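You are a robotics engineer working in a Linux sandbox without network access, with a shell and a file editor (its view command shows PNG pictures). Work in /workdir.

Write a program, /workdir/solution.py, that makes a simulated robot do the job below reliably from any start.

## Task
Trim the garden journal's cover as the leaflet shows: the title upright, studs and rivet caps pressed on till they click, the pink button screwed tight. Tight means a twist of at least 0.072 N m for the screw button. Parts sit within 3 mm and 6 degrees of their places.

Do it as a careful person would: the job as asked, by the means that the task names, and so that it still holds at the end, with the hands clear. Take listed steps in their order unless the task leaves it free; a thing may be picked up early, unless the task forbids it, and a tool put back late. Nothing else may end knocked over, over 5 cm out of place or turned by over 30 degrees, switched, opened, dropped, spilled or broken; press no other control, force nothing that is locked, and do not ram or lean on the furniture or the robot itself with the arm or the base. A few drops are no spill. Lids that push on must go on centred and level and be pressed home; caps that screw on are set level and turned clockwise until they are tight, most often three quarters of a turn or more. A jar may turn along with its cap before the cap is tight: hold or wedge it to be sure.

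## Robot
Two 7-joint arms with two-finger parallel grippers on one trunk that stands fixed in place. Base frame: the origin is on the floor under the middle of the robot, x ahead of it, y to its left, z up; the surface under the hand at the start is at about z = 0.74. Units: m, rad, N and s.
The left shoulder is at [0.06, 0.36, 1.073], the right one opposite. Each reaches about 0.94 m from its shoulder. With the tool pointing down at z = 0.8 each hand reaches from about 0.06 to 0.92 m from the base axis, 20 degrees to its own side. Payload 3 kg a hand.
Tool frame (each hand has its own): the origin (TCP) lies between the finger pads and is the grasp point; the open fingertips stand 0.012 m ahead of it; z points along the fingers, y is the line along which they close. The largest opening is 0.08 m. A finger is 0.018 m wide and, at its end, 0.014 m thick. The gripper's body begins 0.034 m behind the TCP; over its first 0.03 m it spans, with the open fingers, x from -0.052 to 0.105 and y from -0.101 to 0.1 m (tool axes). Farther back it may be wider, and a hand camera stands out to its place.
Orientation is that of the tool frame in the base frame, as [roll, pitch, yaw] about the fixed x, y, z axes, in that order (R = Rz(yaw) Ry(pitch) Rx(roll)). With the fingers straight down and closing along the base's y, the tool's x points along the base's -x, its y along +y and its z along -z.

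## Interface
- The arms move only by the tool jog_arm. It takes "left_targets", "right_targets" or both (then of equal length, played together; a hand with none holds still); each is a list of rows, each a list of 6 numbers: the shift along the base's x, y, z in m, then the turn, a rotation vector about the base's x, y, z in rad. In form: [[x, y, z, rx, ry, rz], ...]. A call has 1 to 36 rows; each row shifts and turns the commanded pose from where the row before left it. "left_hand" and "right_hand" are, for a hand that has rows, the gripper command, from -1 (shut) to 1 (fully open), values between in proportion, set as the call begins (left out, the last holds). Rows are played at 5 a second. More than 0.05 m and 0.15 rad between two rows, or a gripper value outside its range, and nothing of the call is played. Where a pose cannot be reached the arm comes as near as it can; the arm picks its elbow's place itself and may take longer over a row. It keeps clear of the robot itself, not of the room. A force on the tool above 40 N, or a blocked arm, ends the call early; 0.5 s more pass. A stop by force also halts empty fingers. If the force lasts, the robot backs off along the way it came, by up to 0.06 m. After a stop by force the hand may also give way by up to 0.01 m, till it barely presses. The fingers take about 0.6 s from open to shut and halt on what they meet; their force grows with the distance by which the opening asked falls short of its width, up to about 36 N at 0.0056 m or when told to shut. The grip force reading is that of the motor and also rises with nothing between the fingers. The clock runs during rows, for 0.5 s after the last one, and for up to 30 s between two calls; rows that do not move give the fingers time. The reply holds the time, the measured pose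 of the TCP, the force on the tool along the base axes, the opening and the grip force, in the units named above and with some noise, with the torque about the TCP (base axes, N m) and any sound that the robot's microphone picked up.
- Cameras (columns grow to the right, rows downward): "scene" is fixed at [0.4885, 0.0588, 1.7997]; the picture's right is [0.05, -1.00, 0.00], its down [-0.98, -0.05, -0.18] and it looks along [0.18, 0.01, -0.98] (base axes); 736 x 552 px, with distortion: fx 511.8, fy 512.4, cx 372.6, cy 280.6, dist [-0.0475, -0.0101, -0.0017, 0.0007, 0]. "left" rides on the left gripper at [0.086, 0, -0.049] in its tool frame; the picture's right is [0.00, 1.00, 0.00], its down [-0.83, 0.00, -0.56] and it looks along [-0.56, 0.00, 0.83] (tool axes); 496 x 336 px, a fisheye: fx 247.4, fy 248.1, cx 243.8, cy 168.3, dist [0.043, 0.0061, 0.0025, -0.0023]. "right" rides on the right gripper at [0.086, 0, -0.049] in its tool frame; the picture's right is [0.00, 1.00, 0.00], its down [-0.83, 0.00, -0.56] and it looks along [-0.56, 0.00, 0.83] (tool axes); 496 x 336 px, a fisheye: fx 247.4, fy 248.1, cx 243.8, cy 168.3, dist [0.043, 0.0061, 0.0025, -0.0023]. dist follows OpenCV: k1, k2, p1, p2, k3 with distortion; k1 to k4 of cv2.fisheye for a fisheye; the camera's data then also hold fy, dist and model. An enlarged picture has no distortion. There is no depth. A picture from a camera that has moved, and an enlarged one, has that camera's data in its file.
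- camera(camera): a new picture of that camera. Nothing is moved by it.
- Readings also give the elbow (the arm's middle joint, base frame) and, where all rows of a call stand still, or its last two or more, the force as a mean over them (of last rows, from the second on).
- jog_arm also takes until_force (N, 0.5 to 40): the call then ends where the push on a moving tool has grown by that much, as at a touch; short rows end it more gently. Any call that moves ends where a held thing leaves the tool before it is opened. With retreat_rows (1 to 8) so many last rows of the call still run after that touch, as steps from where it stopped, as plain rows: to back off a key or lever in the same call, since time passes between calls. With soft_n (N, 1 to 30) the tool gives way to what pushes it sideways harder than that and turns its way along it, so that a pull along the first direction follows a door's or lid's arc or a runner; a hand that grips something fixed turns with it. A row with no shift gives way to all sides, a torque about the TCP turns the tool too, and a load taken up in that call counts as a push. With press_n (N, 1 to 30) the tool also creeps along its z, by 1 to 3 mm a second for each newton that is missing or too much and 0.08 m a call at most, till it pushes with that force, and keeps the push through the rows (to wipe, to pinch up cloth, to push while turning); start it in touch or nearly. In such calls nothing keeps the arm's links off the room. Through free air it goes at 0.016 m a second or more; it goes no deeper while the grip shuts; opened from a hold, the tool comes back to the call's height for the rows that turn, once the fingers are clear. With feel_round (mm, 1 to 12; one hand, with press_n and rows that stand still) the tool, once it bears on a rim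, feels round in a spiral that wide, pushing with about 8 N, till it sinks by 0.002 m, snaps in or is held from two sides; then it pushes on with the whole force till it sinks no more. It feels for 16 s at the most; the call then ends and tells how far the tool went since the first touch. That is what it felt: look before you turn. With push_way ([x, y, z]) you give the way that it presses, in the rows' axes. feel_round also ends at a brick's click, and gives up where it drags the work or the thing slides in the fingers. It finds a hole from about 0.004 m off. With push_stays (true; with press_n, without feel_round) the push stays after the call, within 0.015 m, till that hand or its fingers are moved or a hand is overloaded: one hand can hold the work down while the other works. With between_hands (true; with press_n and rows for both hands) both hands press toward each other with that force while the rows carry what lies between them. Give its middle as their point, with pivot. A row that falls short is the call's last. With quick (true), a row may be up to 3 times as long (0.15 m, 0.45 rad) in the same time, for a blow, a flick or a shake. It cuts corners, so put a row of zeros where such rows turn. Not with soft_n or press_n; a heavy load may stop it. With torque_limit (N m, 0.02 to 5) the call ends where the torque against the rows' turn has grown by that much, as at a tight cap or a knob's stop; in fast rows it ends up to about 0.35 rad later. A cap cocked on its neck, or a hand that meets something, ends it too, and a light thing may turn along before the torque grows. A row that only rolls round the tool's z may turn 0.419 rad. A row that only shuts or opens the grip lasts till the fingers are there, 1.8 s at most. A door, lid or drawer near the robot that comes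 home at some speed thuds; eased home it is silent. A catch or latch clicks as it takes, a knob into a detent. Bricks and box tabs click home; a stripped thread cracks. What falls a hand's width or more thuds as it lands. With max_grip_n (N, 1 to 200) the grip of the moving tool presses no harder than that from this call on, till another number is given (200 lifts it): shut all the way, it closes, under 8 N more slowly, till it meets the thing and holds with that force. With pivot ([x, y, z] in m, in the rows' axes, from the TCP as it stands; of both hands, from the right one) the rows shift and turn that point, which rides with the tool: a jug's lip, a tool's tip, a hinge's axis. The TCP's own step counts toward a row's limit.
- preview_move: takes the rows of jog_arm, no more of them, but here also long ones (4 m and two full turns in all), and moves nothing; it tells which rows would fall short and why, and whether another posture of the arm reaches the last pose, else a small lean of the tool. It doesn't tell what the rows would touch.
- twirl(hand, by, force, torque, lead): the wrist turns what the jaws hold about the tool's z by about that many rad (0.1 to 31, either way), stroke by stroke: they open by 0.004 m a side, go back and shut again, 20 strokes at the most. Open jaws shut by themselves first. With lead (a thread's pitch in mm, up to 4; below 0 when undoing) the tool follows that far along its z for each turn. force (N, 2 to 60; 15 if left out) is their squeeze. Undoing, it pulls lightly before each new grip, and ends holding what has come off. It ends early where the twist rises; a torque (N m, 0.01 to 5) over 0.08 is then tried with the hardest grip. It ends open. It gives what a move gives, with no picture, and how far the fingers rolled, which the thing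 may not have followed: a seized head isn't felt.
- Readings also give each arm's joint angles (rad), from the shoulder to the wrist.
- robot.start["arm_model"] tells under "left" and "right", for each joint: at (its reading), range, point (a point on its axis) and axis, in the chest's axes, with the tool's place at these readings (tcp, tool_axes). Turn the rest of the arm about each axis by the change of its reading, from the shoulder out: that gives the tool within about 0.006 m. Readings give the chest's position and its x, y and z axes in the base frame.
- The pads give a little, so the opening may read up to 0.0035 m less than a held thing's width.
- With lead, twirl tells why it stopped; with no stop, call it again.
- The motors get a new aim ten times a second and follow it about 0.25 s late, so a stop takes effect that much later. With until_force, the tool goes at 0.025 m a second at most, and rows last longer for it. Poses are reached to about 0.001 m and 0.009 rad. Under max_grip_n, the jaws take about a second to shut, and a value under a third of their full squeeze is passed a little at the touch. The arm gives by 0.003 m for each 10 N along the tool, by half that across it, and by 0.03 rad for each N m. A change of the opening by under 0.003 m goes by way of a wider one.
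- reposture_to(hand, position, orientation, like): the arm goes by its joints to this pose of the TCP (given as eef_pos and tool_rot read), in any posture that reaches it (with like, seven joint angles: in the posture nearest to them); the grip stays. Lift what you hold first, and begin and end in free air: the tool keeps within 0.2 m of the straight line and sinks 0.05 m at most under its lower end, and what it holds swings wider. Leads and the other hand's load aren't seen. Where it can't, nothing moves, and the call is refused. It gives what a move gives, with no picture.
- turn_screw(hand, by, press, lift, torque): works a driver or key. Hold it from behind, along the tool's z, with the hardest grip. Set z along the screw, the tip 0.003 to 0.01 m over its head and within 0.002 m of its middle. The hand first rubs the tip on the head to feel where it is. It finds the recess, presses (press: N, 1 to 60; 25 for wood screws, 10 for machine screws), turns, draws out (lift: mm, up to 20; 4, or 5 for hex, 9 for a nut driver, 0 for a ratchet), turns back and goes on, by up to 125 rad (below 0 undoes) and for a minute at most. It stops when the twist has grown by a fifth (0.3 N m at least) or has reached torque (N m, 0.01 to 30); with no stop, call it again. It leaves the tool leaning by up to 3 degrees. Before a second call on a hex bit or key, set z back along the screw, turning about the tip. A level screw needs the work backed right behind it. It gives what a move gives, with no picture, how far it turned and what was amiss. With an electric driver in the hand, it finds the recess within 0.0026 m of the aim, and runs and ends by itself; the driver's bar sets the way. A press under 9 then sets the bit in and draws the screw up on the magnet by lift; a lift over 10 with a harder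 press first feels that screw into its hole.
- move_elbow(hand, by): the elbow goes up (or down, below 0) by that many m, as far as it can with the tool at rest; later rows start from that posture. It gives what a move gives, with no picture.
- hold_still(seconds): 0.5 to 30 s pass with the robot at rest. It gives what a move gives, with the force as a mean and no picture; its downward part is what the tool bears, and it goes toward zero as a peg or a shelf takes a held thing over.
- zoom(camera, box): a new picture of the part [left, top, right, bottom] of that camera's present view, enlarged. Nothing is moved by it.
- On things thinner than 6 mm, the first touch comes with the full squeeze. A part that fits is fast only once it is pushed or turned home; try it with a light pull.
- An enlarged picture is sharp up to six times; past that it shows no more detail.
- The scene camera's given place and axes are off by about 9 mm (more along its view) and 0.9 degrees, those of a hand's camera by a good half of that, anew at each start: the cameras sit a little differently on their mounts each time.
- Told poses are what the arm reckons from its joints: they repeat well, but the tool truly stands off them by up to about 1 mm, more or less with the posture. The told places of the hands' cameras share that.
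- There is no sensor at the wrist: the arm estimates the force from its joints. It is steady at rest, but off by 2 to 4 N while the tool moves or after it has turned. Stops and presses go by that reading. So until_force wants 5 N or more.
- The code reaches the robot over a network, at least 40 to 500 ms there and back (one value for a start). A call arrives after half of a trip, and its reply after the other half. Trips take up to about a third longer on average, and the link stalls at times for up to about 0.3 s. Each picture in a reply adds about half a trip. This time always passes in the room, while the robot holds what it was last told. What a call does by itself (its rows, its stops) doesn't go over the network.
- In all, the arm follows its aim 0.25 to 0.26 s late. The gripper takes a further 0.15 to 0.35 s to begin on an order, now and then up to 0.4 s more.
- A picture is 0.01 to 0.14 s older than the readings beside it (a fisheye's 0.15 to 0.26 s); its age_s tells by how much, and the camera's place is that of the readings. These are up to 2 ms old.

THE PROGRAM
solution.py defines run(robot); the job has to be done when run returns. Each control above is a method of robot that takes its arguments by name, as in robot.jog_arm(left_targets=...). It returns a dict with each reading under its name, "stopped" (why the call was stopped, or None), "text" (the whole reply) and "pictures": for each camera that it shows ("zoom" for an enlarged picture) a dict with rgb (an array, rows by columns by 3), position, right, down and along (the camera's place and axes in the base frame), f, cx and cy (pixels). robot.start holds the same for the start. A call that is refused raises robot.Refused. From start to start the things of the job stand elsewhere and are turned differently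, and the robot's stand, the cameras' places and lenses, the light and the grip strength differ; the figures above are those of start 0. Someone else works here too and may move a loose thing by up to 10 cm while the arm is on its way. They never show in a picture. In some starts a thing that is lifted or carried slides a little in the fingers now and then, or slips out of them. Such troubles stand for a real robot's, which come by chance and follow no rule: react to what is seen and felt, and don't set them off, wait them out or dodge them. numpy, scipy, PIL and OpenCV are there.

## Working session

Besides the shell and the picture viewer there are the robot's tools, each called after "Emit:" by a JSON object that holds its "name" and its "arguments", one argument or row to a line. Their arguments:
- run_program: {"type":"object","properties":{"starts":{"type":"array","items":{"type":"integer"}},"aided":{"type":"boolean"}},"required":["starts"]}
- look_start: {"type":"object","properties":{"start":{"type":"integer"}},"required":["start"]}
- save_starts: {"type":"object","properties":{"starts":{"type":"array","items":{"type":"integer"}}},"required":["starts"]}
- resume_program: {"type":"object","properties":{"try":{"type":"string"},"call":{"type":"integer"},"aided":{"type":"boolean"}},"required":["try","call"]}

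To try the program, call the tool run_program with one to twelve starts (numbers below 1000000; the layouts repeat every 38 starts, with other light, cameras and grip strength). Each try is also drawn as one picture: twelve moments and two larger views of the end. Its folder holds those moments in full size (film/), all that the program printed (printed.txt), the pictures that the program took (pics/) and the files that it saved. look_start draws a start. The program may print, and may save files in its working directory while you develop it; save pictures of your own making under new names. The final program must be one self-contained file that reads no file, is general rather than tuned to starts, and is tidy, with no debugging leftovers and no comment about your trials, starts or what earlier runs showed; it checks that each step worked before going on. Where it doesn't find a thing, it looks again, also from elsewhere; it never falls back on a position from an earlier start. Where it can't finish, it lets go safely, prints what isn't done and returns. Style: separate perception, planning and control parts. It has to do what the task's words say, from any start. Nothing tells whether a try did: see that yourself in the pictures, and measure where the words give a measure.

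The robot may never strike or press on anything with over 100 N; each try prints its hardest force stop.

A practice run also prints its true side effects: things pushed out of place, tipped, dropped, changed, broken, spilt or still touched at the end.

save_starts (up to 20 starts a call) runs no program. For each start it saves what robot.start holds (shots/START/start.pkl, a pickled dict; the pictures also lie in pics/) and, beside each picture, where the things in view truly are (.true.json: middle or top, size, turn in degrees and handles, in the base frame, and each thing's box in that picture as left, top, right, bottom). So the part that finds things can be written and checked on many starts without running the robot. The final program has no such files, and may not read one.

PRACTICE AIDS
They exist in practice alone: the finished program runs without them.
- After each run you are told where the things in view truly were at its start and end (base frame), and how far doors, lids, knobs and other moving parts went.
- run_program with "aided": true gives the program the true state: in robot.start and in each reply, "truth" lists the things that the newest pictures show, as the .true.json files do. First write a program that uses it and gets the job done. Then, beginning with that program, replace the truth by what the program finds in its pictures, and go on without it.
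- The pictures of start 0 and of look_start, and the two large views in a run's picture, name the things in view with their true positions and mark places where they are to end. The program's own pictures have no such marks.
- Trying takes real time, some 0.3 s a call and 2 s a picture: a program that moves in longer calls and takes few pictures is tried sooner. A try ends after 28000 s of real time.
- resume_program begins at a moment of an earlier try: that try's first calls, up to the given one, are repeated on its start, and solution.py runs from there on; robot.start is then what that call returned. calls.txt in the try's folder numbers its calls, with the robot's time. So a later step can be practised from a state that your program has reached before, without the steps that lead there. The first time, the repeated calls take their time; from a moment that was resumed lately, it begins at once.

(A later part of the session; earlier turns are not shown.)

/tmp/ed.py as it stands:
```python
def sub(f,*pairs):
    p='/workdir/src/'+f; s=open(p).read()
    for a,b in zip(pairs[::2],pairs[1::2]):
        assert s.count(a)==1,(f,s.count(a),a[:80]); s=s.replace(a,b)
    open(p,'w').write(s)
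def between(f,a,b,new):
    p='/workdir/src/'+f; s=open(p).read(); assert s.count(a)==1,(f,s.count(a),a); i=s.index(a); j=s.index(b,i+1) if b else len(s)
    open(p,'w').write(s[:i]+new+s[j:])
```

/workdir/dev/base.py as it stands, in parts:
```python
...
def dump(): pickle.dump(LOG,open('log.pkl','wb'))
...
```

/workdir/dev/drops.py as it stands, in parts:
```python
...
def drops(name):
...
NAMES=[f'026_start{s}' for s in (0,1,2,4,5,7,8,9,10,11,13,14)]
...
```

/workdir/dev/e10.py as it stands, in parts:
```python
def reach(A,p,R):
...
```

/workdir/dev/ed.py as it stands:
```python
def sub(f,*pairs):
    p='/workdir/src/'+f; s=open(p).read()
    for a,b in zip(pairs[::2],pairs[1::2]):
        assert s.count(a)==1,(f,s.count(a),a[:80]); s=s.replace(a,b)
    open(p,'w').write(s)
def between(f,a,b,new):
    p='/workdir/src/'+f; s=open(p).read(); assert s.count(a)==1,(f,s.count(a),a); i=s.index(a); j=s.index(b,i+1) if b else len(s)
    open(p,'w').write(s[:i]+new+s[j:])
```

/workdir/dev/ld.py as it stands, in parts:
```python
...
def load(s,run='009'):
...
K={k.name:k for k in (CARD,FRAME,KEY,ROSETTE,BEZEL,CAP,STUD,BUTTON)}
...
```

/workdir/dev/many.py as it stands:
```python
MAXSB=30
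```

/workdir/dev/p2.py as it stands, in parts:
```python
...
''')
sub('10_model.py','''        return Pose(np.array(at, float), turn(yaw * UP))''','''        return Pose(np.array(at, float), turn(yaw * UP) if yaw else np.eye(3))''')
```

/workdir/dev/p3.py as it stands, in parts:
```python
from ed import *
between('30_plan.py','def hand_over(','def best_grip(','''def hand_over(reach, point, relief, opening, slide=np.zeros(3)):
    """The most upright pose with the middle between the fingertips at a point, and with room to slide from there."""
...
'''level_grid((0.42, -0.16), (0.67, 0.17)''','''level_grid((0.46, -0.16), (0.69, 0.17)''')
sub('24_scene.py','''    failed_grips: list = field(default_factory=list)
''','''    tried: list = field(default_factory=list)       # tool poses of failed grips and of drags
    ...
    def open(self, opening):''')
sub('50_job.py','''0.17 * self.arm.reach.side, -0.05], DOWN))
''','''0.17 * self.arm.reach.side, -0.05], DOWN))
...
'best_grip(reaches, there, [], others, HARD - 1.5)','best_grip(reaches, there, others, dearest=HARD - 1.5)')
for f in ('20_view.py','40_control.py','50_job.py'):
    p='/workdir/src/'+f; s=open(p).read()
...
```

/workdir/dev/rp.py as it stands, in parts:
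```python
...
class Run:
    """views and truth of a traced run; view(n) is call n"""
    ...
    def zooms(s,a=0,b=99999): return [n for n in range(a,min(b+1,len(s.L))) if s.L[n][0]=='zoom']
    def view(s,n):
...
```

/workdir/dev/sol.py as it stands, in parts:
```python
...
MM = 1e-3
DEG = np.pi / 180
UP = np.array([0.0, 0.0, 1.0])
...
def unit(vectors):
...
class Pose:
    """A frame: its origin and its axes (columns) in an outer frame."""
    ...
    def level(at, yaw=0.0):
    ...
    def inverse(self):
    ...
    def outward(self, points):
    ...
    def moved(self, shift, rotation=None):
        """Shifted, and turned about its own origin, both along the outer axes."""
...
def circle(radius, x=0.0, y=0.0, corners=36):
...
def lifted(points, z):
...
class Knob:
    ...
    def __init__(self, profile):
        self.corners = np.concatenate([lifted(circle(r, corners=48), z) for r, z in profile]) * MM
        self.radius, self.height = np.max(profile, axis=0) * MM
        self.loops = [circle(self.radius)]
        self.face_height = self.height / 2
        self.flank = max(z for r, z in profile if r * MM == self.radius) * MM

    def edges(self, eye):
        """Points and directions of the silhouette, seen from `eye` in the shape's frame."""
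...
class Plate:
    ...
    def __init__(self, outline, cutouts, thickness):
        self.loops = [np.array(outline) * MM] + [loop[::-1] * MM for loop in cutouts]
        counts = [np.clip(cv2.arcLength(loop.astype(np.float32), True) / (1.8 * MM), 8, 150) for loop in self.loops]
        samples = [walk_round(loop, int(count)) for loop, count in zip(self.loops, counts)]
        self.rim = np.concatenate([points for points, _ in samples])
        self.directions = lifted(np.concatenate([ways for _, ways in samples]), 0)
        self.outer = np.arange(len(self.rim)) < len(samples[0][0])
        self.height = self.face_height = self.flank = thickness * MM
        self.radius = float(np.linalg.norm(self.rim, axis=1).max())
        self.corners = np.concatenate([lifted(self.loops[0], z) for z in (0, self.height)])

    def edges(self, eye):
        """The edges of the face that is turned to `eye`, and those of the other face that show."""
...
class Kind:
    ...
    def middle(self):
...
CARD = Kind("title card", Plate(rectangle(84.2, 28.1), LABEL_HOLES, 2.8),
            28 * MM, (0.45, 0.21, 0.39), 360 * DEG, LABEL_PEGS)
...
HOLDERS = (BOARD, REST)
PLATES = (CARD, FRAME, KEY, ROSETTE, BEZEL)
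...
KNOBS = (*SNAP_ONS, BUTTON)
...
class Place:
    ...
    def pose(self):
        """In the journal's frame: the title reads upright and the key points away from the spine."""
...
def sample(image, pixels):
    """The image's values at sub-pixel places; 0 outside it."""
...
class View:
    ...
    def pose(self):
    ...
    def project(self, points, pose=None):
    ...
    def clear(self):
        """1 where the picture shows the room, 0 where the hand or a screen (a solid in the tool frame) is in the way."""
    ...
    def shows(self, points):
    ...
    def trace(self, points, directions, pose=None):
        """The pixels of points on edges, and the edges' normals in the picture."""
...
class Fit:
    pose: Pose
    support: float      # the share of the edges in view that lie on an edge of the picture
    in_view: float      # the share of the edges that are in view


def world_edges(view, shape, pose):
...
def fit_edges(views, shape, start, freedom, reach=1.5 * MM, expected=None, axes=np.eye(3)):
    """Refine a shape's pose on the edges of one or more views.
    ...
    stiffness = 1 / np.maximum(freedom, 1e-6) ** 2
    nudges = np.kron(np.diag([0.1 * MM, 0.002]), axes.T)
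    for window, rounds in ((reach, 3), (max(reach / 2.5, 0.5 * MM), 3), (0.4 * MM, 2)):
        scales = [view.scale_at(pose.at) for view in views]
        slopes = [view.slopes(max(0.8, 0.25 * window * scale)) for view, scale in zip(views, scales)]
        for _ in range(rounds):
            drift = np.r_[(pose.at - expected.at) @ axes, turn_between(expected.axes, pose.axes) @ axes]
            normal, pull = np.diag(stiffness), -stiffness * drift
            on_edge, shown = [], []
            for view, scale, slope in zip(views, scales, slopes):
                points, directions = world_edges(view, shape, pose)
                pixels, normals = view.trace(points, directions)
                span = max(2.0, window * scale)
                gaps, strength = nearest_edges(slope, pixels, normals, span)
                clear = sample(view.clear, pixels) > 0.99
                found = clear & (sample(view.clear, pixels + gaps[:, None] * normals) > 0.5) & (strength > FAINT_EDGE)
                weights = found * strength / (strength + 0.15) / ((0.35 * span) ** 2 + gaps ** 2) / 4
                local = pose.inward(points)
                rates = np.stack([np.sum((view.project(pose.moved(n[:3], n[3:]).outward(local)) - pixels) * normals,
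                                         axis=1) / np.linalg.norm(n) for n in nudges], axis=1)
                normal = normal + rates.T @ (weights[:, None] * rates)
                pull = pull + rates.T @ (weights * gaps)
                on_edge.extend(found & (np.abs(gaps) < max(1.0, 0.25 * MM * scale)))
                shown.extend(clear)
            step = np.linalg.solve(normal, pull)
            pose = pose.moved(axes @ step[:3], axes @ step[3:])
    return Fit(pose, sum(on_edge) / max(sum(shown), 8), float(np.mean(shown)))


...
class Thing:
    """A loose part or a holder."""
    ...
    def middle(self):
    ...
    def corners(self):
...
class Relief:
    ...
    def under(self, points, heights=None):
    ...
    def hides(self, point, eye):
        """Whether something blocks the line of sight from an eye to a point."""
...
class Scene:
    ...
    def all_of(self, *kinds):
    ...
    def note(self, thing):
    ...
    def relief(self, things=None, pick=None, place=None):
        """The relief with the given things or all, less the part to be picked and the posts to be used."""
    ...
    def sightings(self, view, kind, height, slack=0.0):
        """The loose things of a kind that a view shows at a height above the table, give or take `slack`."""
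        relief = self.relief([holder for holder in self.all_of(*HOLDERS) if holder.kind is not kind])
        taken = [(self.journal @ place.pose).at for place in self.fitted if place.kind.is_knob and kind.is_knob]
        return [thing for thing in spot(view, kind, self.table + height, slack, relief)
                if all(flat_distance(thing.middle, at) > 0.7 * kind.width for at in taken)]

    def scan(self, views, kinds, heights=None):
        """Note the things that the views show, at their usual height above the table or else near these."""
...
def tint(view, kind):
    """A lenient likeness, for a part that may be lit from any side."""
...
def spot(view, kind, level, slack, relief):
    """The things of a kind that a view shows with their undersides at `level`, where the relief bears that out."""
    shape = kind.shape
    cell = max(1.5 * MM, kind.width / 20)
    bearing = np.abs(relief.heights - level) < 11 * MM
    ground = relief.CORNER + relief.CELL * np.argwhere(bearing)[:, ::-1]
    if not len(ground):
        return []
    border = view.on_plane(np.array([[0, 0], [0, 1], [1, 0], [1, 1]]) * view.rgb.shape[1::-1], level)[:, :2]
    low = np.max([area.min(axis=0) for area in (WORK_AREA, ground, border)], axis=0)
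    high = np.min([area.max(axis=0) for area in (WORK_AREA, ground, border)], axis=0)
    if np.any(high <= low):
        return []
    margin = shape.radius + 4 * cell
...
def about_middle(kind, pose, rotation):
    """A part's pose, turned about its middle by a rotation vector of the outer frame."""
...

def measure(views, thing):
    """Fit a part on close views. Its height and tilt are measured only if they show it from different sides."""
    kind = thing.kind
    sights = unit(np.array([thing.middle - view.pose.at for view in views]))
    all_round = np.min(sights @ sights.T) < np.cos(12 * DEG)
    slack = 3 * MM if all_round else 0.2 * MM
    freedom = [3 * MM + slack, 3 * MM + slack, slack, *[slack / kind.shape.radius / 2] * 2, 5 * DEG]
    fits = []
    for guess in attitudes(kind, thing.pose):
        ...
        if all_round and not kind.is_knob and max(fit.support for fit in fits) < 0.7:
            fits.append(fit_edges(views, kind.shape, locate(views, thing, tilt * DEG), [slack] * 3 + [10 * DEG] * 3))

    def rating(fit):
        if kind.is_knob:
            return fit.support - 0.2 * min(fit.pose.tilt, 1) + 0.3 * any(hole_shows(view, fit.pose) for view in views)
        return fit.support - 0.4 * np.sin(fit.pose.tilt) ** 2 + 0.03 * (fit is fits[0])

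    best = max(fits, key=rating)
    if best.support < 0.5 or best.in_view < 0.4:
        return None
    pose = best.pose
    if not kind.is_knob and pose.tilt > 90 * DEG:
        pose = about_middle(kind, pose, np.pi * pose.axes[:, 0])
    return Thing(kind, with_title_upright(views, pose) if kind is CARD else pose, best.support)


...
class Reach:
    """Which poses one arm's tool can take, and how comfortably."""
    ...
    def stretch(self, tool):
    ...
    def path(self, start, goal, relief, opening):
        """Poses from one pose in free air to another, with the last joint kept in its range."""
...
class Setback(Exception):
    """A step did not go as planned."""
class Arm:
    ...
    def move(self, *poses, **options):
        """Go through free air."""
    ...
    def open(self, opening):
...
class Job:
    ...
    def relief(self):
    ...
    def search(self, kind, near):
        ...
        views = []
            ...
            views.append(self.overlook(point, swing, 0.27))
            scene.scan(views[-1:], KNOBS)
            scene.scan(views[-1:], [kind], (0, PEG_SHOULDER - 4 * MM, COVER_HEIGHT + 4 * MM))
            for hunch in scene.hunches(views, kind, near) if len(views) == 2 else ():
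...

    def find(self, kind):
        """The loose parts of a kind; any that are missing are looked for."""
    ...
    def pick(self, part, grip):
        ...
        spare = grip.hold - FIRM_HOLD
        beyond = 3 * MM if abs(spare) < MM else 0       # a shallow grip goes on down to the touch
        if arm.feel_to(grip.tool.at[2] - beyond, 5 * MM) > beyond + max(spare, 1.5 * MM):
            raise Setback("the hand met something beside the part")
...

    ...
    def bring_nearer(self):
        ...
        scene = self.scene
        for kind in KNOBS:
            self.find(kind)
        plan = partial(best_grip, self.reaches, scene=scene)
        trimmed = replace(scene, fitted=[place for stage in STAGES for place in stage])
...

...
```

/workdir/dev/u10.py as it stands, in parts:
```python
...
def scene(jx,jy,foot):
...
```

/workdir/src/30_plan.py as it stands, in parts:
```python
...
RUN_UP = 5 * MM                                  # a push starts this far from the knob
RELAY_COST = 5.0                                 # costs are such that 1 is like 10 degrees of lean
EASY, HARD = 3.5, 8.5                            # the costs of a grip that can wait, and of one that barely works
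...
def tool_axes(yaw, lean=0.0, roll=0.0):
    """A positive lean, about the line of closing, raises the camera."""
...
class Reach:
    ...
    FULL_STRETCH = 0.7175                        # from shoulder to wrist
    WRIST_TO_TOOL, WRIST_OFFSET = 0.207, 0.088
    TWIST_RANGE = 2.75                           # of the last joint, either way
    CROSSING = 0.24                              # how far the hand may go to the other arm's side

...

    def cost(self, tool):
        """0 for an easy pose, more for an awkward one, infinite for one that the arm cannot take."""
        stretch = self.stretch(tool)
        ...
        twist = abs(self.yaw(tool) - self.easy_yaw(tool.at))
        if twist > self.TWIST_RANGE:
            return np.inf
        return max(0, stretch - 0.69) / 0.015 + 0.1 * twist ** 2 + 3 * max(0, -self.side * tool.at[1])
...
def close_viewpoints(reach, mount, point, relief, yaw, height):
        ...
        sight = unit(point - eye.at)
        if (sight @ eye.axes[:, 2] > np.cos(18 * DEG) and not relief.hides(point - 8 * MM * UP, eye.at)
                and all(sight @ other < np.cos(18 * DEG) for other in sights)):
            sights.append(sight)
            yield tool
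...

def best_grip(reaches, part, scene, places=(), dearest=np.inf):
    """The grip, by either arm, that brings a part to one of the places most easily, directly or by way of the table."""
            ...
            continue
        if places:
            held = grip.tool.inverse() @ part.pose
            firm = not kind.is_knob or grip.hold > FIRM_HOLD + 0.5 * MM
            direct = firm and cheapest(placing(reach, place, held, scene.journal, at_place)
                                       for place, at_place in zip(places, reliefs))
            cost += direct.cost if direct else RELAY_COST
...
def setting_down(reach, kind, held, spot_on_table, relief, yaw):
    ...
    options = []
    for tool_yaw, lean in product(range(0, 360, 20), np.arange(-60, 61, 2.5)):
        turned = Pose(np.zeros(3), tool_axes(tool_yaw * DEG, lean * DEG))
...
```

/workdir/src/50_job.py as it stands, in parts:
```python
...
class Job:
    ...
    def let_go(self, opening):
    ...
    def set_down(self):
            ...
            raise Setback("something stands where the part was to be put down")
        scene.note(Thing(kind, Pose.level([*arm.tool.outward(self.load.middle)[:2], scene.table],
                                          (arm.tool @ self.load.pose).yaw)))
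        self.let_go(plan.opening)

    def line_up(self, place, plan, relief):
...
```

```bash
cd /workdir/dev; cat > p4.py <<'E'
from ed import *
sub('10_model.py',"""        self.flank = max(z for r, z in profile if r * MM == self.radius) * MM
""","""        self.flank = max(z for r, z in profile if r * MM == self.radius) * MM
        self.inside = lifted(circle(0.6 * self.radius), self.face_height)
""",
"""        self.corners = np.concatenate([lifted(self.loops[0], z) for z in (0, self.height)])
""","""        self.corners = np.concatenate([lifted(self.loops[0], z) for z in (0, self.height)])
        self.inside = lifted(self.rim, self.height / 2) + 1.5 * MM * np.cross(UP, self.directions)
""")
sub('20_view.py',"""    support: float      # the share of the edges in view that lie on an edge of the picture
    in_view: float      # the share of the edges that are in view
""","""    support: float      # the share of the edges in view that lie on an edge of the picture
    seconded: float     # the same in the second best view, if there are several
    in_view: float      # the share of the edges that are in view
""",
"""                on_edge.extend(found & (np.abs(gaps) < max(1.0, 0.25 * MM * scale)))
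                shown.extend(clear)
""","""                counts.append([np.sum(found & (np.abs(gaps) < max(1.0, 0.25 * MM * scale))), clear.sum(), len(clear)])
""","""            on_edge, shown = [], []
""","""            counts = []
""",
"""    return Fit(pose, sum(on_edge) / max(sum(shown), 8), float(np.mean(shown)))""",
"""    on_edge, shown, total = np.transpose(counts)
    return Fit(pose, on_edge.sum() / max(shown.sum(), 8), min(sorted(on_edge / np.maximum(shown, 8))[-2:]),
               shown.sum() / total.sum())""")
sub('24_scene.py',"""    best = max(fits, key=rating)
    if best.support < 0.5 or best.in_view < 0.4:
        return None
""","""    best = max(fits, key=rating)
    if best.support < 0.5 or best.seconded < 0.35 or best.in_view < 0.4 or not has_colour(views, kind, best.pose):
        return None
""",
"""def measure(views, thing):""",'''def has_colour(views, kind, pose):
    """Whether what the views show at a pose is coloured like a kind of part."""
    points = pose.outward(kind.shape.inside)
    tints = np.concatenate([sample(tint(view, kind), view.project(points))[view.shows(points)] for view in views])
    return np.sum(tints > 0.55) > len(tints) / 2


def measure(views, thing):''',
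"""        relief = self.relief([holder for holder in self.all_of(*HOLDERS) if holder.kind is not kind])
""","""        relief = self.relief([thing for thing in self.all_of(*HOLDERS, *PLATES) if thing.kind is not kind])
""",
"""    bearing = np.abs(relief.heights - level) < 11 * MM
""","""    bearing = np.abs(relief.heights - level) < (4 if kind in HOLDERS else 11) * MM
""")
sub('50_job.py',"""            scene.scan(views[-1:], KNOBS)
""","""            scene.scan(views[-1:], [holder for holder in HOLDERS if not scene.all_of(holder)] + list(KNOBS))
""","""        for kind in KNOBS:
            self.find(kind)
""","""        for kind in (*PLATES, *KNOBS):
            self.find(kind)
""","""        beyond = 3 * MM if abs(spare) < MM else 0       # a shallow grip goes on down to the touch
""","""        grounded = part.corners[:, 2].min() < self.scene.relief(pick=part).under(part.middle) + 3 * MM
        beyond = 6 * MM if grounded and abs(spare) < MM else 0      # a shallow grip goes on down to the touch
""")
E
python3 p4.py; cd ..; ./build.sh dev/trace.py dev/many.py; cd dev; cat replay.py; cat > v2.py <<'E'
"""re-measure every traced measure call of normal runs and the knob drops: which would be rejected now?"""
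from drops import *
import sol
def feats(views,kind,pose):
    p=pose.outward(kind.shape.inside); t=np.concatenate([sample(tint(v,kind),v.project(p))[v.shows(p)] for v in views])
    f=fit_edges(views,kind.shape,pose,[MM]*3+[5*DEG]*3)
    return np.array([f.support,f.seconded,np.median(t)])
out=[]
for n in NAMES[int(sys.argv[1])::2]:
    R=Run(n)
    for d in drops(n):
        k=d['kind']
        if d['centre'][2]>.82 or (k.is_knob and n.endswith('t8')): continue
        views=[R.view(w) for w in d['close'][:2]]; sight=unit(d['centre']-views[0].pose.at)
        g=Thing(k,Pose.level(d['centre']+sight*(.004 if k.is_knob or d['tilt']<5 else .012),d['yaw']*DEG)@Pose.level(-k.centre))
        h=sol.has_colour; sol.has_colour=lambda *a:True; f=measure(views,g); sol.has_colour=h
        if f is None: print('none',n,k.name,d['tilt']); continue
        out.append((k.name,feats(views,k,f.pose),n,d['tilt']))
pickle.dump(out,open(f'/tmp/feat{sys.argv[1]}.pkl','wb'))
E
export OMP_NUM_THREADS=1; (python3 v2.py 0 & python3 v2.py 1; wait); python3 - <<'E'
import pickle,numpy as np
np.set_printoptions(precision=2,suppress=True)
o=sum((pickle.load(open(f'/tmp/feat{i}.pkl','rb')) for i in (0,1)),[])
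for k in sorted({x[0] for x in o}):
    T=np.array([x[1] for x in o if x[0]==k]); print(k,len(T),'min',T.min(0),'med',np.median(T,0),np.sort(T[:,2])[:5])
E
```

```text
"""replay a traced run through the current code up to call n: R=replay('020_start12',336); R.job"""
from rp import *
class Done(BaseException): pass
class Rep(Run):
    def __init__(s,name,upto):
        s.dir=glob.glob(f'/workdir/runs/{name}')[0]; s.L=pickle.load(open(s.dir+'/log.pkl','rb')); s.start=s.L[0][2]; s.n=0; s.Refused=KeyError; s.upto=upto
        s.job=Job(s); s.arms={a.side:a for a in s.job.arms}
        try: s.job.work()
        except Done: pass
        s.scene=s.job.scene
    def __getattr__(s,name):
        def call(**k):
            if s.n>=s.upto: raise Done
            s.n+=1; assert s.L[s.n][0]==name,(s.n,name); return s.reply(s.n)
        return call
copper bezel 11 min [0.72 0.62 0.83] med [0.91 0.88 0.91] [0.83 0.87 0.87 0.88 0.9 ]
corner stud 21 min [0.63 0.56 0.86] med [0.77 0.74 0.95] [0.86 0.91 0.92 0.93 0.93]
key charm 12 min [0.58 0.55 0.82] med [0.66 0.64 0.9 ] [0.82 0.85 0.86 0.88 0.88]
label frame 12 min [0.72 0.63 0.91] med [0.81 0.77 0.95] [0.91 0.91 0.92 0.92 0.94]
lace rosette 12 min [0.82 0.8  0.94] med [0.96 0.95 0.99] [0.94 0.95 0.97 0.98 0.98]
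rivet cap 20 min [0.82 0.8  0.73] med [0.95 0.92 0.94] [0.73 0.78 0.86 0.91 0.91]
screw button 10 min [0.87 0.84 0.75] med [0.95 0.93 0.98] [0.75 0.88 0.92 0.93 0.98]
title card 12 min [0.68 0.52 0.97] med [0.89 0.78 1.  ] [0.97 0.99 1.   1.   1.  ]
```

```bash
cd /workdir/dev; cat > v3.py <<'E'
"""colour margin of traced measure calls in normal runs"""
from rp import *
import re
out=[]
KK={k.split()[-1]:v for k,v in K.items()}
for d in sorted(sum((glob.glob('/workdir/runs/'+p) for p in sys.argv[1:]),[])):
    R=Run(os.path.basename(d)); low={}
    for l in open(d+'/trace.txt'):
        m=re.match(r'\s*(\d+)\s+\d+\s+measure\s+-> <(\w+) P\[(.*?)\] y(\S+) t(\S+) s(\S+)>',l)
        if not m or float(m[5])>10: continue
        k=KK[m[2]]; pose=Pose.level(np.array(m[3].split(),float)/1e3,float(m[4])*DEG)
        views=[R.view(n) for n in R.zooms(int(m[1])-3,int(m[1]))[-2:]]
        p=pose.outward(k.shape.inside); t=np.concatenate([sample(tint(v,k),v.project(p))[v.shows(p)] for v in views])
        f=fit_edges(views,k.shape,pose,[MM]*3+[5*DEG]*3)
        low[m[2]]=np.minimum(low.get(m[2],1),[np.median(t),f.seconded])
    print(d[-11:],*[f'{k} {v[0]:.2f}/{v[1]:.2f}' for k,v in sorted(low.items())],flush=True)
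E
cp sol.py /tmp/sol_v3.py; OMP_NUM_THREADS=1 nohup python3 v3.py '025_*' '027_*' > /tmp/v3.txt 2>&1 &
sleep 3; python3 - <<'E'
from ld import *
import glob
rows=[]
for d in glob.glob('/workdir/runs/02[57]_start*'):
    L=pickle.load(open(d+'/log.pkl','rb'))
    for s,sg in (('left',1),('right',-1)):
        re=Reach([.06,.36*sg,1.073])
        for n,(nm,k,r) in enumerate(L):
            if s+'_targets' in k:
                t=Pose(np.array(r[s+'_eef_pos']),Rotation.from_euler('xyz',r[s+'_tool_rot']).as_matrix())
                way=t.at-.207*t.axes[:,2]-re.shoulder; st=re.stretch(t)
                pitch=np.arcsin(np.clip(-way[2]/st,-1,1))+np.arccos(min(1,(st**2+.0475)/(.786*st)))+12*DEG
                n_=np.sin(pitch)*unit(way*[1,1,0])+np.cos(pitch)*UP
                rows.append([t.axes[:,2]@n_,*r[s+'_joint angles']])
rows=np.array(rows)
for a in np.arange(-1,.8,.1):
    m=(rows[:,0]>a)&(rows[:,0]<=a+.1)
    if m.any(): print(round(a,1),m.sum(),'q6',rows[m,6].min(),np.median(rows[m,6]),'|q3|',np.abs(rows[m,3]).max(),'|q5|',np.abs(rows[m,5]).max())
E
```

```text
-1.0 346 q6 1.117 1.3519999999999999 |q3| 0.764 |q5| 0.766
-0.9 1277 q6 0.913 1.03 |q3| 2.443 |q5| 1.62
-0.8 1394 q6 0.749 0.883 |q3| 2.15 |q5| 1.62
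-0.7 732 q6 0.637 0.738 |q3| 0.904 |q5| 0.85
-0.6 508 q6 0.524 0.606 |q3| 0.824 |q5| 1.042
-0.5 407 q6 0.4 0.489 |q3| 2.04 |q5| 1.536
-0.4 198 q6 0.302 0.372 |q3| 1.812 |q5| 1.63
-0.3 107 q6 0.188 0.274 |q3| 1.866 |q5| 1.674
-0.2 48 q6 0.091 0.164 |q3| 0.555 |q5| 0.417
-0.1 5 q6 -0.024 0.017 |q3| 0.48 |q5| 0.257
-0.0 2 q6 -0.079 -0.0755 |q3| 0.888 |q5| 0.265
0.1 3 q6 -0.222 -0.222 |q3| 0.759 |q5| 0.225
```

```bash
cd /workdir/dev; cat > p5.py <<'E'
from ed import *
sub('30_plan.py',"""    def cost(self, tool):
""",'''    def back_bend(self, tool):
        """The sine of the angle by which the tool points above the line of the forearm."""
        way, stretch = tool.at - self.WRIST_TO_TOOL * tool.axes[:, 2] - self.shoulder, self.stretch(tool)
        bend = np.arccos((stretch ** 2 + self.FOREARM ** 2 - self.UPPER_ARM ** 2) / (2 * stretch * self.FOREARM))
        dip = bend + 12 * DEG - np.arcsin(np.clip(way[2] / stretch, -1, 1))
        return tool.axes[:, 2] @ (np.sin(dip) * unit(way * [1, 1, 0]) + np.cos(dip) * UP)

    def cost(self, tool):
''',"""        if twist > self.TWIST_RANGE:
""","""        if twist > self.TWIST_RANGE or self.back_bend(tool) > 0.25:
""","""    WRIST_TO_TOOL, WRIST_OFFSET = 0.207, 0.088
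""","""    UPPER_ARM, FOREARM, WRIST_TO_TOOL, WRIST_OFFSET = 0.327, 0.393, 0.207, 0.088
""",
"""        if (sight @ eye.axes[:, 2] > np.cos(18 * DEG) and not relief.hides(point - 8 * MM * UP, eye.at)
                and all(sight @ other < np.cos(18 * DEG) for other in sights)):
""","""        if (sight @ eye.axes[:, 2] > np.cos(18 * DEG) and not relief.hides(point - 8 * MM * UP, eye.at)
                and all(sight @ other < np.cos(18 * DEG) for other in sights) and reach.cost(tool) < np.inf):
""",
"""        if places:
            held = grip.tool.inverse() @ part.pose
            firm""","""        if places:
            held = grip.tool.inverse() @ part.pose
            if kind is CARD and part.pose.tilt > 165 * DEG and not can_tip_over(held):
                continue
            firm""",
"""def best_grip(""",'''def can_tip_over(held):
    """Whether the hand, laid on its side, stands a card that was face down on its end and past the upright."""
    up = tool_axes(0, FLATTEST_LEAN * DEG)[2]
    return held.axes[:, 2] @ up > np.sin(6 * DEG) and held.at @ up < -30 * MM


def best_grip(''',
"np.arange(-60, 61, 2.5)","np.arange(-60, FLATTEST_LEAN + 1, 2.5)",
"""RELAY_COST = """,'''FLATTEST_LEAN = 92.5                             # degrees, of the hand as it turns a part over
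RELAY_COST = ''')
sub('50_job.py',"""        scene.note(Thing(kind, Pose.level([*arm.tool.outward(self.load.middle)[:2], scene.table],
                                          (arm.tool @ self.load.pose).yaw)))
        self.let_go(plan.opening)
""","""        part = Thing(kind, arm.tool @ self.load.pose)
        self.let_go(plan.opening)
        if kind.is_knob or part.pose.tilt < 45 * DEG:
            scene.note(Thing(kind, Pose.level([*part.middle[:2], scene.table], part.pose.yaw)))
        else:                                    # it topples toward the hand, and has to be looked for
            arm.move(arm.tool.moved(-50 * MM * arm.tool.axes[:, 2]), stride=5 * MM)
""")
E
python3 p5.py; cd ..; cat > dev/flip.py <<'E'


# ---- dev: the card is taken for face down at first, so that it gets turned over twice
_wtu=with_title_upright; _FL={'done':False}
def with_title_upright(views,pose):
    pose=_wtu(views,pose)
    return pose if _FL['done'] else about_middle(CARD,pose,np.pi*pose.axes[:,1])
_sd=Job.set_down
def _sd2(self):
    k=self.load.kind; _sd(self); _FL['done']|=k is CARD
Job.set_down=_sd2
_pk=Job.pick
def _pk2(self,part,grip):
    if part.kind is CARD and not _FL.get('table'):
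        _FL['table']=True; part=replace(part,pose=about_middle(CARD,part.pose,np.pi*part.pose.axes[:,1])); self.scene.note(part)
        _pk(self,part,best_grip(self.reaches,part,self.scene)); _sd(self); raise Setback('dev: card now on the table')
    _pk(self,part,grip)
Job.pick=_pk2
_do=Job.draw_out
Job.draw_out=lambda self,part:_do(self,part) if _FL.get('table') else _pk2(self,part,None)
Job.bring_nearer=lambda self:True
STAGES=STAGES[:2]
E
./build.sh dev/trace.py dev/many.py dev/flip.py; python3 -c "import solution"; cat /tmp/v3.txt
```

```text
(no output)
```

Emit:
{"name": "run_program", "arguments": {
  "starts": [0,5,6],
  "aided": true
}}

```text
start 0: the program ran to its end; ended at 398 s after 152 calls; force stops 0; side effects: none; picture: runs/028_start0/film.png
truly, at the start (base frame, m): title card middle [0.811, 0.305, 0.758], turned -91.0 degrees; label frame middle [0.746, 0.307, 0.759], turned -91.0 degrees; lace rosette middle [0.675, 0.343, 0.759], turned -91.0 degrees; copper bezel middle [0.673, 0.26, 0.76], turned -91.0 degrees; key charm middle [0.789, -0.154, 0.759], turned -104.0 degrees; corner stud middle [0.855, -0.237, 0.746], turned -89.0 degrees; corner stud middle [0.57, -0.045, 0.746], turned -159.0 degrees; corner stud middle [0.59, 0.145, 0.746], turned -32.0 degrees; corner stud middle [0.774, -0.347, 0.746], turned 62.0 degrees; rivet cap middle [0.639, -0.264, 0.745], turned 177.0 degrees; rivet cap middle [0.688, -0.268, 0.745], turned 158.0 degrees; rivet cap middle [0.874, 0.162, 0.745], turned 74.0 degrees; screw button middle [0.71, -0.16, 0.748], turned 102.0 degrees; peg board middle [0.739, 0.307, 0.751], turned -91.0 degrees; garden journal middle [0.74, 0.05, 0.774], turned -90.0 degrees
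truly, at the end (base frame, m): title card middle [0.789, 0.046, 0.783], turned -90.0 degrees; label frame middle [0.79, 0.045, 0.787], turned -90.0 degrees; lace rosette middle [0.675, 0.343, 0.759], turned -91.0 degrees; copper bezel middle [0.673, 0.26, 0.76], turned -91.0 degrees; key charm middle [0.789, -0.154, 0.759], turned -104.0 degrees; corner stud middle [0.855, -0.237, 0.746], turned -89.0 degrees; corner stud middle [0.57, -0.045, 0.746], turned -159.0 degrees; corner stud middle [0.59, 0.145, 0.746], turned -32.0 degrees; corner stud middle [0.774, -0.347, 0.746], turned 62.0 degrees; rivet cap middle [0.639, -0.264, 0.745], turned 177.0 degrees; rivet cap middle [0.688, -0.268, 0.745], turned 158.0 degrees; rivet cap middle [0.874, 0.162, 0.745], turned 74.0 degrees; screw button middle [0.71, -0.16, 0.748], turned 102.0 degrees
Setback: dev: card now on the table.
The cover is trimmed.

start 5: the program ran to its end; ended at 441 s after 167 calls; force stops 1, the hardest at 40 N; side effects: none; picture: runs/028_start5/film.png
truly, at the start (base frame, m): title card middle [0.726, 0.339, 0.758], turned -78.0 degrees; label frame middle [0.662, 0.326, 0.759], turned -78.0 degrees; lace rosette middle [0.585, 0.345, 0.759], turned -78.0 degrees; copper bezel middle [0.602, 0.264, 0.76], turned -78.0 degrees; key charm middle [0.803, -0.168, 0.759], turned -111.0 degrees; corner stud middle [0.629, -0.1, 0.746], turned -110.0 degrees; corner stud middle [0.471, -0.091, 0.746], turned -52.0 degrees; corner stud middle [0.672, -0.317, 0.746], turned -68.0 degrees; corner stud middle [0.824, -0.248, 0.746], turned 8.0 degrees; rivet cap middle [0.721, -0.259, 0.745], turned 64.0 degrees; rivet cap middle [0.734, -0.087, 0.745], turned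 -49.0 degrees; rivet cap middle [0.657, -0.03, 0.745], turned 53.0 degrees; screw button middle [0.677, -0.071, 0.748], turned 67.0 degrees; peg board middle [0.655, 0.324, 0.751], turned -78.0 degrees; garden journal middle [0.74, 0.1, 0.774], turned -90.0 degrees; charm rest middle [0.804, -0.167, 0.751], turned -111.0 degrees
truly, at the end (base frame, m): title card middle [0.79, 0.096, 0.783], turned -90.0 degrees; label frame middle [0.79, 0.096, 0.787], turned -90.0 degrees; lace rosette middle [0.585, 0.345, 0.759], turned -78.0 degrees; copper bezel middle [0.601, 0.264, 0.76], turned -78.0 degrees; key charm middle [0.803, -0.168, 0.759], turned -111.0 degrees; corner stud middle [0.629, -0.1, 0.746], turned -110.0 degrees; corner stud middle [0.471, -0.091, 0.746], turned -52.0 degrees; corner stud middle [0.672, -0.317, 0.746], turned -68.0 degrees; corner stud middle [0.824, -0.248, 0.746], turned 8.0 degrees; rivet cap middle [0.721, -0.259, 0.745], turned 64.0 degrees; rivet cap middle [0.734, -0.087, 0.745], turned -49.0 degrees; rivet cap middle [0.657, -0.03, 0.745], turned 53.0 degrees; screw button middle [0.677, -0.071, 0.748], turned 67.0 degrees; peg board middle [0.655, 0.324, 0.751], turned -78.0 degrees
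Setback: dev: card now on the table.
Setback: the part did not come up with the fingers.
The cover is trimmed.

start 6: the program ran to its end; ended at 571 s after 178 calls; force stops 0; side effects: none; picture: runs/028_start6/film.png
truly, at the start (base frame, m): title card middle [0.864, 0.434, 0.758], turned -82.0 degrees; label frame middle [0.8, 0.424, 0.759], turned -82.0 degrees; lace rosette middle [0.724, 0.449, 0.759], turned -82.0 degrees; copper bezel middle [0.736, 0.367, 0.76], turned -82.0 degrees; key charm middle [0.691, -0.009, 0.759], turned -61.0 degrees; corner stud middle [0.7, -0.107, 0.746], turned 79.0 degrees; corner stud middle [0.801, 0.031, 0.746], turned 47.0 degrees; corner stud middle [0.504, -0.075, 0.746], turned -29.0 degrees; corner stud middle [0.815, -0.218, 0.746], turned 44.0 degrees; rivet cap middle [0.675, 0.075, 0.745], turned 14.0 degrees; rivet cap middle [0.697, -0.222, 0.745], turned 171.0 degrees; rivet cap middle [0.635, -0.126, 0.745], turned 76.0 degrees; screw button middle [0.597, 0.017, 0.748], turned 92.0 degrees; charm rest middle [0.691, -0.008, 0.751], turned -61.0 degrees; garden journal middle [0.74, 0.2, 0.774], turned -90.0 degrees; peg board middle [0.793, 0.423, 0.751], turned -82.0 degrees
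truly, at the end (base frame, m): title card middle [0.499, 0.12, 0.741], turned -80.0 degrees; label frame middle [0.8, 0.424, 0.759], turned -82.0 degrees; lace rosette middle [0.724, 0.449, 0.759], turned -82.0 degrees; copper bezel middle [0.736, 0.367, 0.76], turned -82.0 degrees; key charm middle [0.691, -0.009, 0.759], turned -61.0 degrees; corner stud middle [0.7, -0.107, 0.746], turned 79.0 degrees; corner stud middle [0.801, 0.031, 0.746], turned 47.0 degrees; corner stud middle [0.504, -0.075, 0.746], turned -29.0 degrees; corner stud middle [0.815, -0.218, 0.746], turned 44.0 degrees; rivet cap middle [0.675, 0.075, 0.745], turned 14.0 degrees; rivet cap middle [0.697, -0.222, 0.745], turned 171.0 degrees; rivet cap middle [0.635, -0.126, 0.745], turned 76.0 degrees; screw button middle [0.597, 0.017, 0.748], turned 92.0 degrees
Setback: dev: card now on the table.
Setback: a row must be a list of 6 entries.
Setback: a row must be a list of 6 entries.
Setback: a row must be a list of 6 entries.
Setback: a row must be a list of 6 entries.
Setback: a row must be a list of 6 entries.
Setback: a row must be a list of 6 entries.
Setback: a row must be a list of 6 entries.
Not done: title card (label, spine side and label, open side); label frame (label, spine side and label, open side)
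```

```bash
cd /workdir; cat /tmp/v3.txt; grep -E "measure |pick|set_down|SETB|search|!|untw" runs/028_start5/trace.txt | cut -c1-150; python3 dev/u5.py '028_*' | head -3; grep -E "measure |pick|set_down|SETB|search|!|untw|draw" runs/028_start6/trace.txt | cut -c1-150 | head -12
```

```text
025_start76 bezel 0.84/0.84 button 0.98/0.89 cap 0.91/0.82 card 0.99/0.92 charm 0.99/0.61 frame 0.88/0.63 rosette 0.97/0.88 stud 0.91/0.63
025_start77 bezel 0.85/0.72 button 0.98/0.92 cap 0.94/0.98 card 0.99/0.95 charm 0.96/0.68 frame 0.96/0.54 rosette 0.96/0.96 stud 0.95/0.53
025_start78 bezel 0.86/0.84 button 0.99/0.88 cap 0.93/0.92 card 1.00/0.94 charm 0.98/0.56 frame 0.92/0.58 rosette 0.97/0.91 stud 0.94/0.66
025_start79 bezel 0.86/0.82 button 0.94/0.16 cap 0.95/0.79 card 0.98/0.84 charm 0.95/0.60 frame 0.78/0.58 rosette 0.94/0.95
025_start80 bezel 0.87/0.52 button 0.99/0.91 cap 0.95/0.89 card 0.99/0.87 charm 0.96/0.62 frame 0.95/0.53 rosette 0.98/0.97 stud 0.95/0.80
025_start81 bezel 0.93/0.79 button 0.97/0.92 cap 0.92/0.94 card 0.96/0.94 charm 0.96/0.60 frame 0.95/0.76 rosette 0.97/0.97 stud 0.95/0.60
025_start82 card 0.99/0.90
025_start83 bezel 0.84/0.86 button 0.98/0.87 cap 0.94/0.68 card 1.00/0.88 charm 0.96/0.76 frame 0.92/0.64 rosette 0.97/0.87 stud 0.93/0.72
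025_start84 bezel 0.90/0.83 button 0.99/0.82 cap 0.95/0.96 card 1.00/0.88 charm 0.98/0.74 frame 0.95/0.72 rosette 0.98/0.87 stud 0.94/0.57
025_start85 bezel 0.84/0.75 button 0.99/0.80 cap 0.95/0.87 card 1.00/0.96 charm 0.97/0.76 frame 0.96/0.59 rosette 0.97/0.93 stud 0.92/0.74
025_start86 bezel 0.88/0.85 button 0.99/0.93 cap 0.95/0.89 card 1.00/0.87 charm 0.97/0.70 frame 0.91/0.73 rosette 0.97/0.94 stud 0.11/0.44
025_start87 bezel 0.87/0.78 button 0.99/0.53 cap 0.92/0.80 card 0.99/0.94 charm 0.97/0.67 frame 0.92/0.60 rosette 0.97/0.91 stud 0.95/0.64
027_start15 bezel 0.83/0.84 button 0.98/0.92 cap 0.92/0.88 card 1.00/0.93 charm 0.98/0.64 frame 0.90/0.76 rosette 0.97/0.90 stud 0.92/0.78
027_start16 bezel 0.86/0.87 button 0.99/0.67 cap 0.93/0.83 card 1.00/0.86 charm 0.94/0.66 frame 0.94/0.62 rosette 0.97/0.36 stud 0.94/0.72
/027_start3 bezel 0.81/0.81 button 0.96/0.57 cap 0.92/0.87 card 0.99/0.74 charm 0.98/0.62 frame 0.92/0.51 rosette 0.96/0.88 stud 0.91/0.71
027_start78 bezel 0.86/0.85 button 0.99/0.82 cap 0.92/0.96 card 1.00/0.87 charm 0.92/0.59 frame 0.92/0.64 rosette 0.97/0.93 stud 0.94/0.58
027_start79 button 0.95/0.44 cap 0.96/0.99 card 0.98/0.87 frame 0.93/0.68
027_start82 card 0.99/0.91
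 40   120   measure   -> <card P[726.  339.4 759.6] y101.9 t179.8 s0.96>  ERR [-0.   0.4  0.2] yaw 179.9 tilt 180/0
 40   120 > pick [<grip c0.0 P[726.  339.4 763.7] y101.9 t179.8 o42>]
 45   138 > set_down []
 50   153 SETBACK dev: card now on the table
 58   165   measure   -> <card P[479.8  39.8 742.6] y100.0 t179.8 s0.98>  ERR [ 0.8 -0.2  0.2] yaw -180.0 tilt 180/0
 64   189   measure   -> <card P[479.3  39.9 743.1] y100.2 t179.5 s0.97>  ERR [ 0.3 -0.1  0.7] yaw -179.8 tilt 179/0
 64   189 > pick [<grip c32.1 P[485.    7.9 753.5] y-79.7 t175.2 o42>]
 67   203       ! stopped in row 7 (right hand): the force on the tool changed by as much as was asked; the commanded pose now lies on the row's lin
 68   204       ! stopped in row 4 (right hand): the force on the tool changed by as much as was asked; the commanded pose now lies on the row's lin
 70   208 > set_down []
 76   225 > search [title card]
 80   241   untwist [right]  -> None @[ 380.6 -530.4 1023.1] F[-1.3, 2.4, -1.8] 
 85   251   measure   -> <card P[469.2  60.5 743.7] y-60.4 t179.1 s0.99>  ERR [0.2 0.5 1.3] yaw -179.4 tilt 179/180
 85   251 > pick [<grip c33.2 P[453.3  88.8 754.2] y119.6 t175.2 o34>]
 88   266       ! stopped in row 6 (left hand): the force on the tool changed by as much as was asked; the commanded pose now lies on the row's line
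 89   268       ! stopped in row 5 (left hand): the force on the tool changed by as much as was asked; the commanded pose now lies on the row's line
 91   272 > set_down []
 97   290 > search [title card]
104   308   measure   -> <card P[436.   31.7 739.9] y-160.1 t0.3 s0.99>  ERR [-0.  -0.3  0.3] yaw -0.1 tilt 0/0
104   308 > pick [<grip c4.8 P[436.   31.7 752.5] y19.9 t179.7 o42>]
107   319       ! stopped in row 6 (left hand): the force on the tool passed its limit at 40 N (the readings are from after the stop); the commanded
108   320       ! stopped in row 5 (left hand): the force on the tool changed by as much as was asked; the commanded pose now lies on the row's line
111   327 SETBACK the part did not come up with the fingers
114   330 > search [title card]
121   350   measure   -> <card P[454.3 -41.9 740. ] y-151.8 t0.3 s0.98>  ERR [0.3 0.1 0.4] yaw 0.2 tilt 0/0
121   350 > pick [<grip c4.7 P[454.3 -41.9 752.5] y28.2 t179.7 o42>]
126   363       ! stopped in row 6 (left hand): the force on the tool changed by as much as was asked; the commanded pose now lies on the row's line
127   365       ! stopped in row 5 (left hand): the force on the tool changed by as much as was asked; the commanded pose now lies on the row's line
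140   388   measure   -> <card P[789.6  96.6 782.1] y-90.0 t0.5 s0.95>  ERR [-0.4  0.6  0.5] yaw -0.0 tilt 0/0
145   397   measure   -> <frame P[662.3 326.3 757.1] y101.9 t0.3 s0.88>  ERR [ 0.4  0.3 -0.1] yaw -0.1 tilt 0/0
145   397 > pick [<grip c0.6 P[662.4 326.3 764.4] y101.9 t179.7 o46>]
166   435   measure   -> <frame P[789.8  96.3 785.3] y-90.0 t1.0 s0.71>  ERR [-0.2  0.3  0.1] yaw -0.0 tilt 1/0
rt0 [1.78 0.48 2.38 0.32 1.52 0.7  0.52] 1.1 [1.47 0.54 2.12 0.33 1.95 0.92 0.97] 1.12
rt5 [1.79 0.57 2.11 0.32 1.15 0.72 0.34] 1.13 [1.49 0.51 2.12 0.33 1.93 0.89 0.94] 1.11
rt6 [1.85 0.48 2.01 0.32 2.16 0.79 0.94] 1.1 [1.87 0.52 2.17 0.33 2.37 1.13 0.95] 1.11
 40   114   measure   -> <card P[864.4 433.7 759.7] y98.2 t179.4 s0.98>  ERR [ 0.4 -0.3  0.3] yaw -179.8 tilt 179/0
 40   114 > pick [<grip c5.2 P[863.1 437.6 764.7] y98.2 t172.6 o42>]
 45   128 > set_down []
 50   142 SETBACK dev: card now on the table
 58   153   measure   -> <card P[499.1 120.  743. ] y100.1 t179.3 s0.99>  ERR [0.  0.  0.6] yaw -179.9 tilt 179/0
 58   153 > draw_out [<card P[499.1 120.  743. ] y100.1 t179.3 s0.99>]
 61   169       ! stopped in row 9 (left hand): the force on the tool changed by as much as was asked; the commanded pose now lies on the row's line
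 70   199   measure   -> <card P[499.3 119.9 742.7] y100.1 t179.6 s1.00>  ERR [ 0.3 -0.1  0.3] yaw -179.9 tilt 180/0
 76   221   measure   -> <card P[499.4 119.3 742.4] y99.9 t179.5 s0.99>  ERR [ 0.4 -0.7 -0. ] yaw 179.9 tilt 179/0
 76   221 > draw_out [<card P[499.4 119.3 742.4] y99.9 t179.5 s0.99>]
 88   271   measure   -> <card P[499.6 119.9 742.3] y99.7 t179.4 s0.99>  ERR [ 0.6 -0.2 -0.1] yaw 179.7 tilt 179/0
 90   282   untwist [left]  -> None @[ 380.3  531.  1022.2] F[0.2, 0.0, 1.7] 
```

```bash
cd /workdir; python3 dev/cl.py 028_start5 105 112 | cut -c1-230; python3 - <<'E'
import pickle
L=pickle.load(open('/workdir/runs/028_start5/log.pkl','rb'))
print(L[107][2]['text'][:600]); print(L[107][1])
E
```

```text
105 jog 21 [12. -2.  0.] {'left_hand': 0.05} @ [435.9  31.9 839.2] [-179.9    0.    19.9] F [2.0, 5.1, 3.8] o 42.1 
106 jog 7 [  0.   0. -70.] {} @ [436.   32.1 769.1] [-179.9    0.    19.9] F [0.8, 3.5, 3.8] o 42.1 
107 jog 11 [  0.   0. -23.] {'until_force': 7.0} @ [436.1  32.  752.3] [-179.9    0.    19.9] F [0.6, 1.3, 0.1] o 41.9 stopped in row 6 (left hand): the force on the tool passed its limit a
108 jog 8 [ 0.  0. -6.] {'until_force': 7.0} @ [436.1  31.6 752.3] [-179.9    0.    19.9] F [0.0, -0.5, -1.1] o 42.1 stopped in row 5 (left hand): the force on the tool changed by as much
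109 jog 4 [0. 0. 0.] {'left_hand': -1.0} @ [436.2  31.6 752.3] [-180.     0.    19.9] F [0.8, 0.1, -0.9] o 0.0 
110 jog 4 [0. 0. 0.] {'left_hand': 0.05} @ [436.1  31.6 752.3] [-179.9    0.    19.9] F [0.3, 0.3, -1.2] o 42.3 
111 jog 9 [ 0.  0. 86.] {} @ [435.7  32.1 837.9] [-179.9    0.    19.9] F [1.4, -1.0, -0.6] o 42.3 
112 jog 3 [0. 0. 0.] {} @ [435.8  32.1 837.9] [-180.     0.    19.9] F [1.3, -1.2, -1.0] o 42.3 

clock: 318.7
left_eef_pos: [0.4361, 0.032, 0.7523]
left_tool_rot: [-3.14, 0.0, 0.347]
left_ft_force: [0.6, 1.3, 0.1]
left_torque: [-0.02, 0.12, -0.19]
left_opening: 0.0419
left_grip_force: 0.0
left_joint angles: [0.194, 0.586, 0.428, 2.309, -0.691, 0.37, -1.583]
left_elbow: [0.2863, 0.2809, 1.2951]
right_eef_pos: [0.3806, -0.5304, 1.0231]
right_tool_rot: [3.138, 0.002, -3.133]
right_ft_force: [-1.4, 1.7, -2.8]
right_torque: [-0.14, -0.4, -0.52]
right_opening: 0.08
right_grip_force: 0.1
right_joint angles: [-0.168, -0.543, -0.323, 2.71, -0.195, 0.962, -0.34]
right_elbow: [-0.0389, -0.3701, 1.38
{'until_force': 7.0, 'left_targets': [[0.0, 0.0, -0.0045, 0.0, 0.0, 0.0], [0.0, 0.0, -0.0045, 0.0, 0.0, 0.0], [0.0, 0.0, -0.0045, 0.0, 0.0, 0.0], [0.0, 0.0, -0.0045, 0.0, 0.0, 0.0], [0.0, 0.0, -0.001, 0.0, 0.0, 0.0], [0.0, 0.0, -0.001, 0.0, 0.0, 0.0], [0.0, 0.0, -0.001, 0.0, 0.0, 0.0], [0.0, 0.0, -0.001, 0.0, 0.0, 0.0], [0.0, 0.0, -0.001, 0.0, 0.0, 0.0], [0.0, 0.0, 0.0, 0.0, 0.0, 0.0], [0.0, 0.0, 0.0, 0.0, 0.0, 0.0]]}
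```

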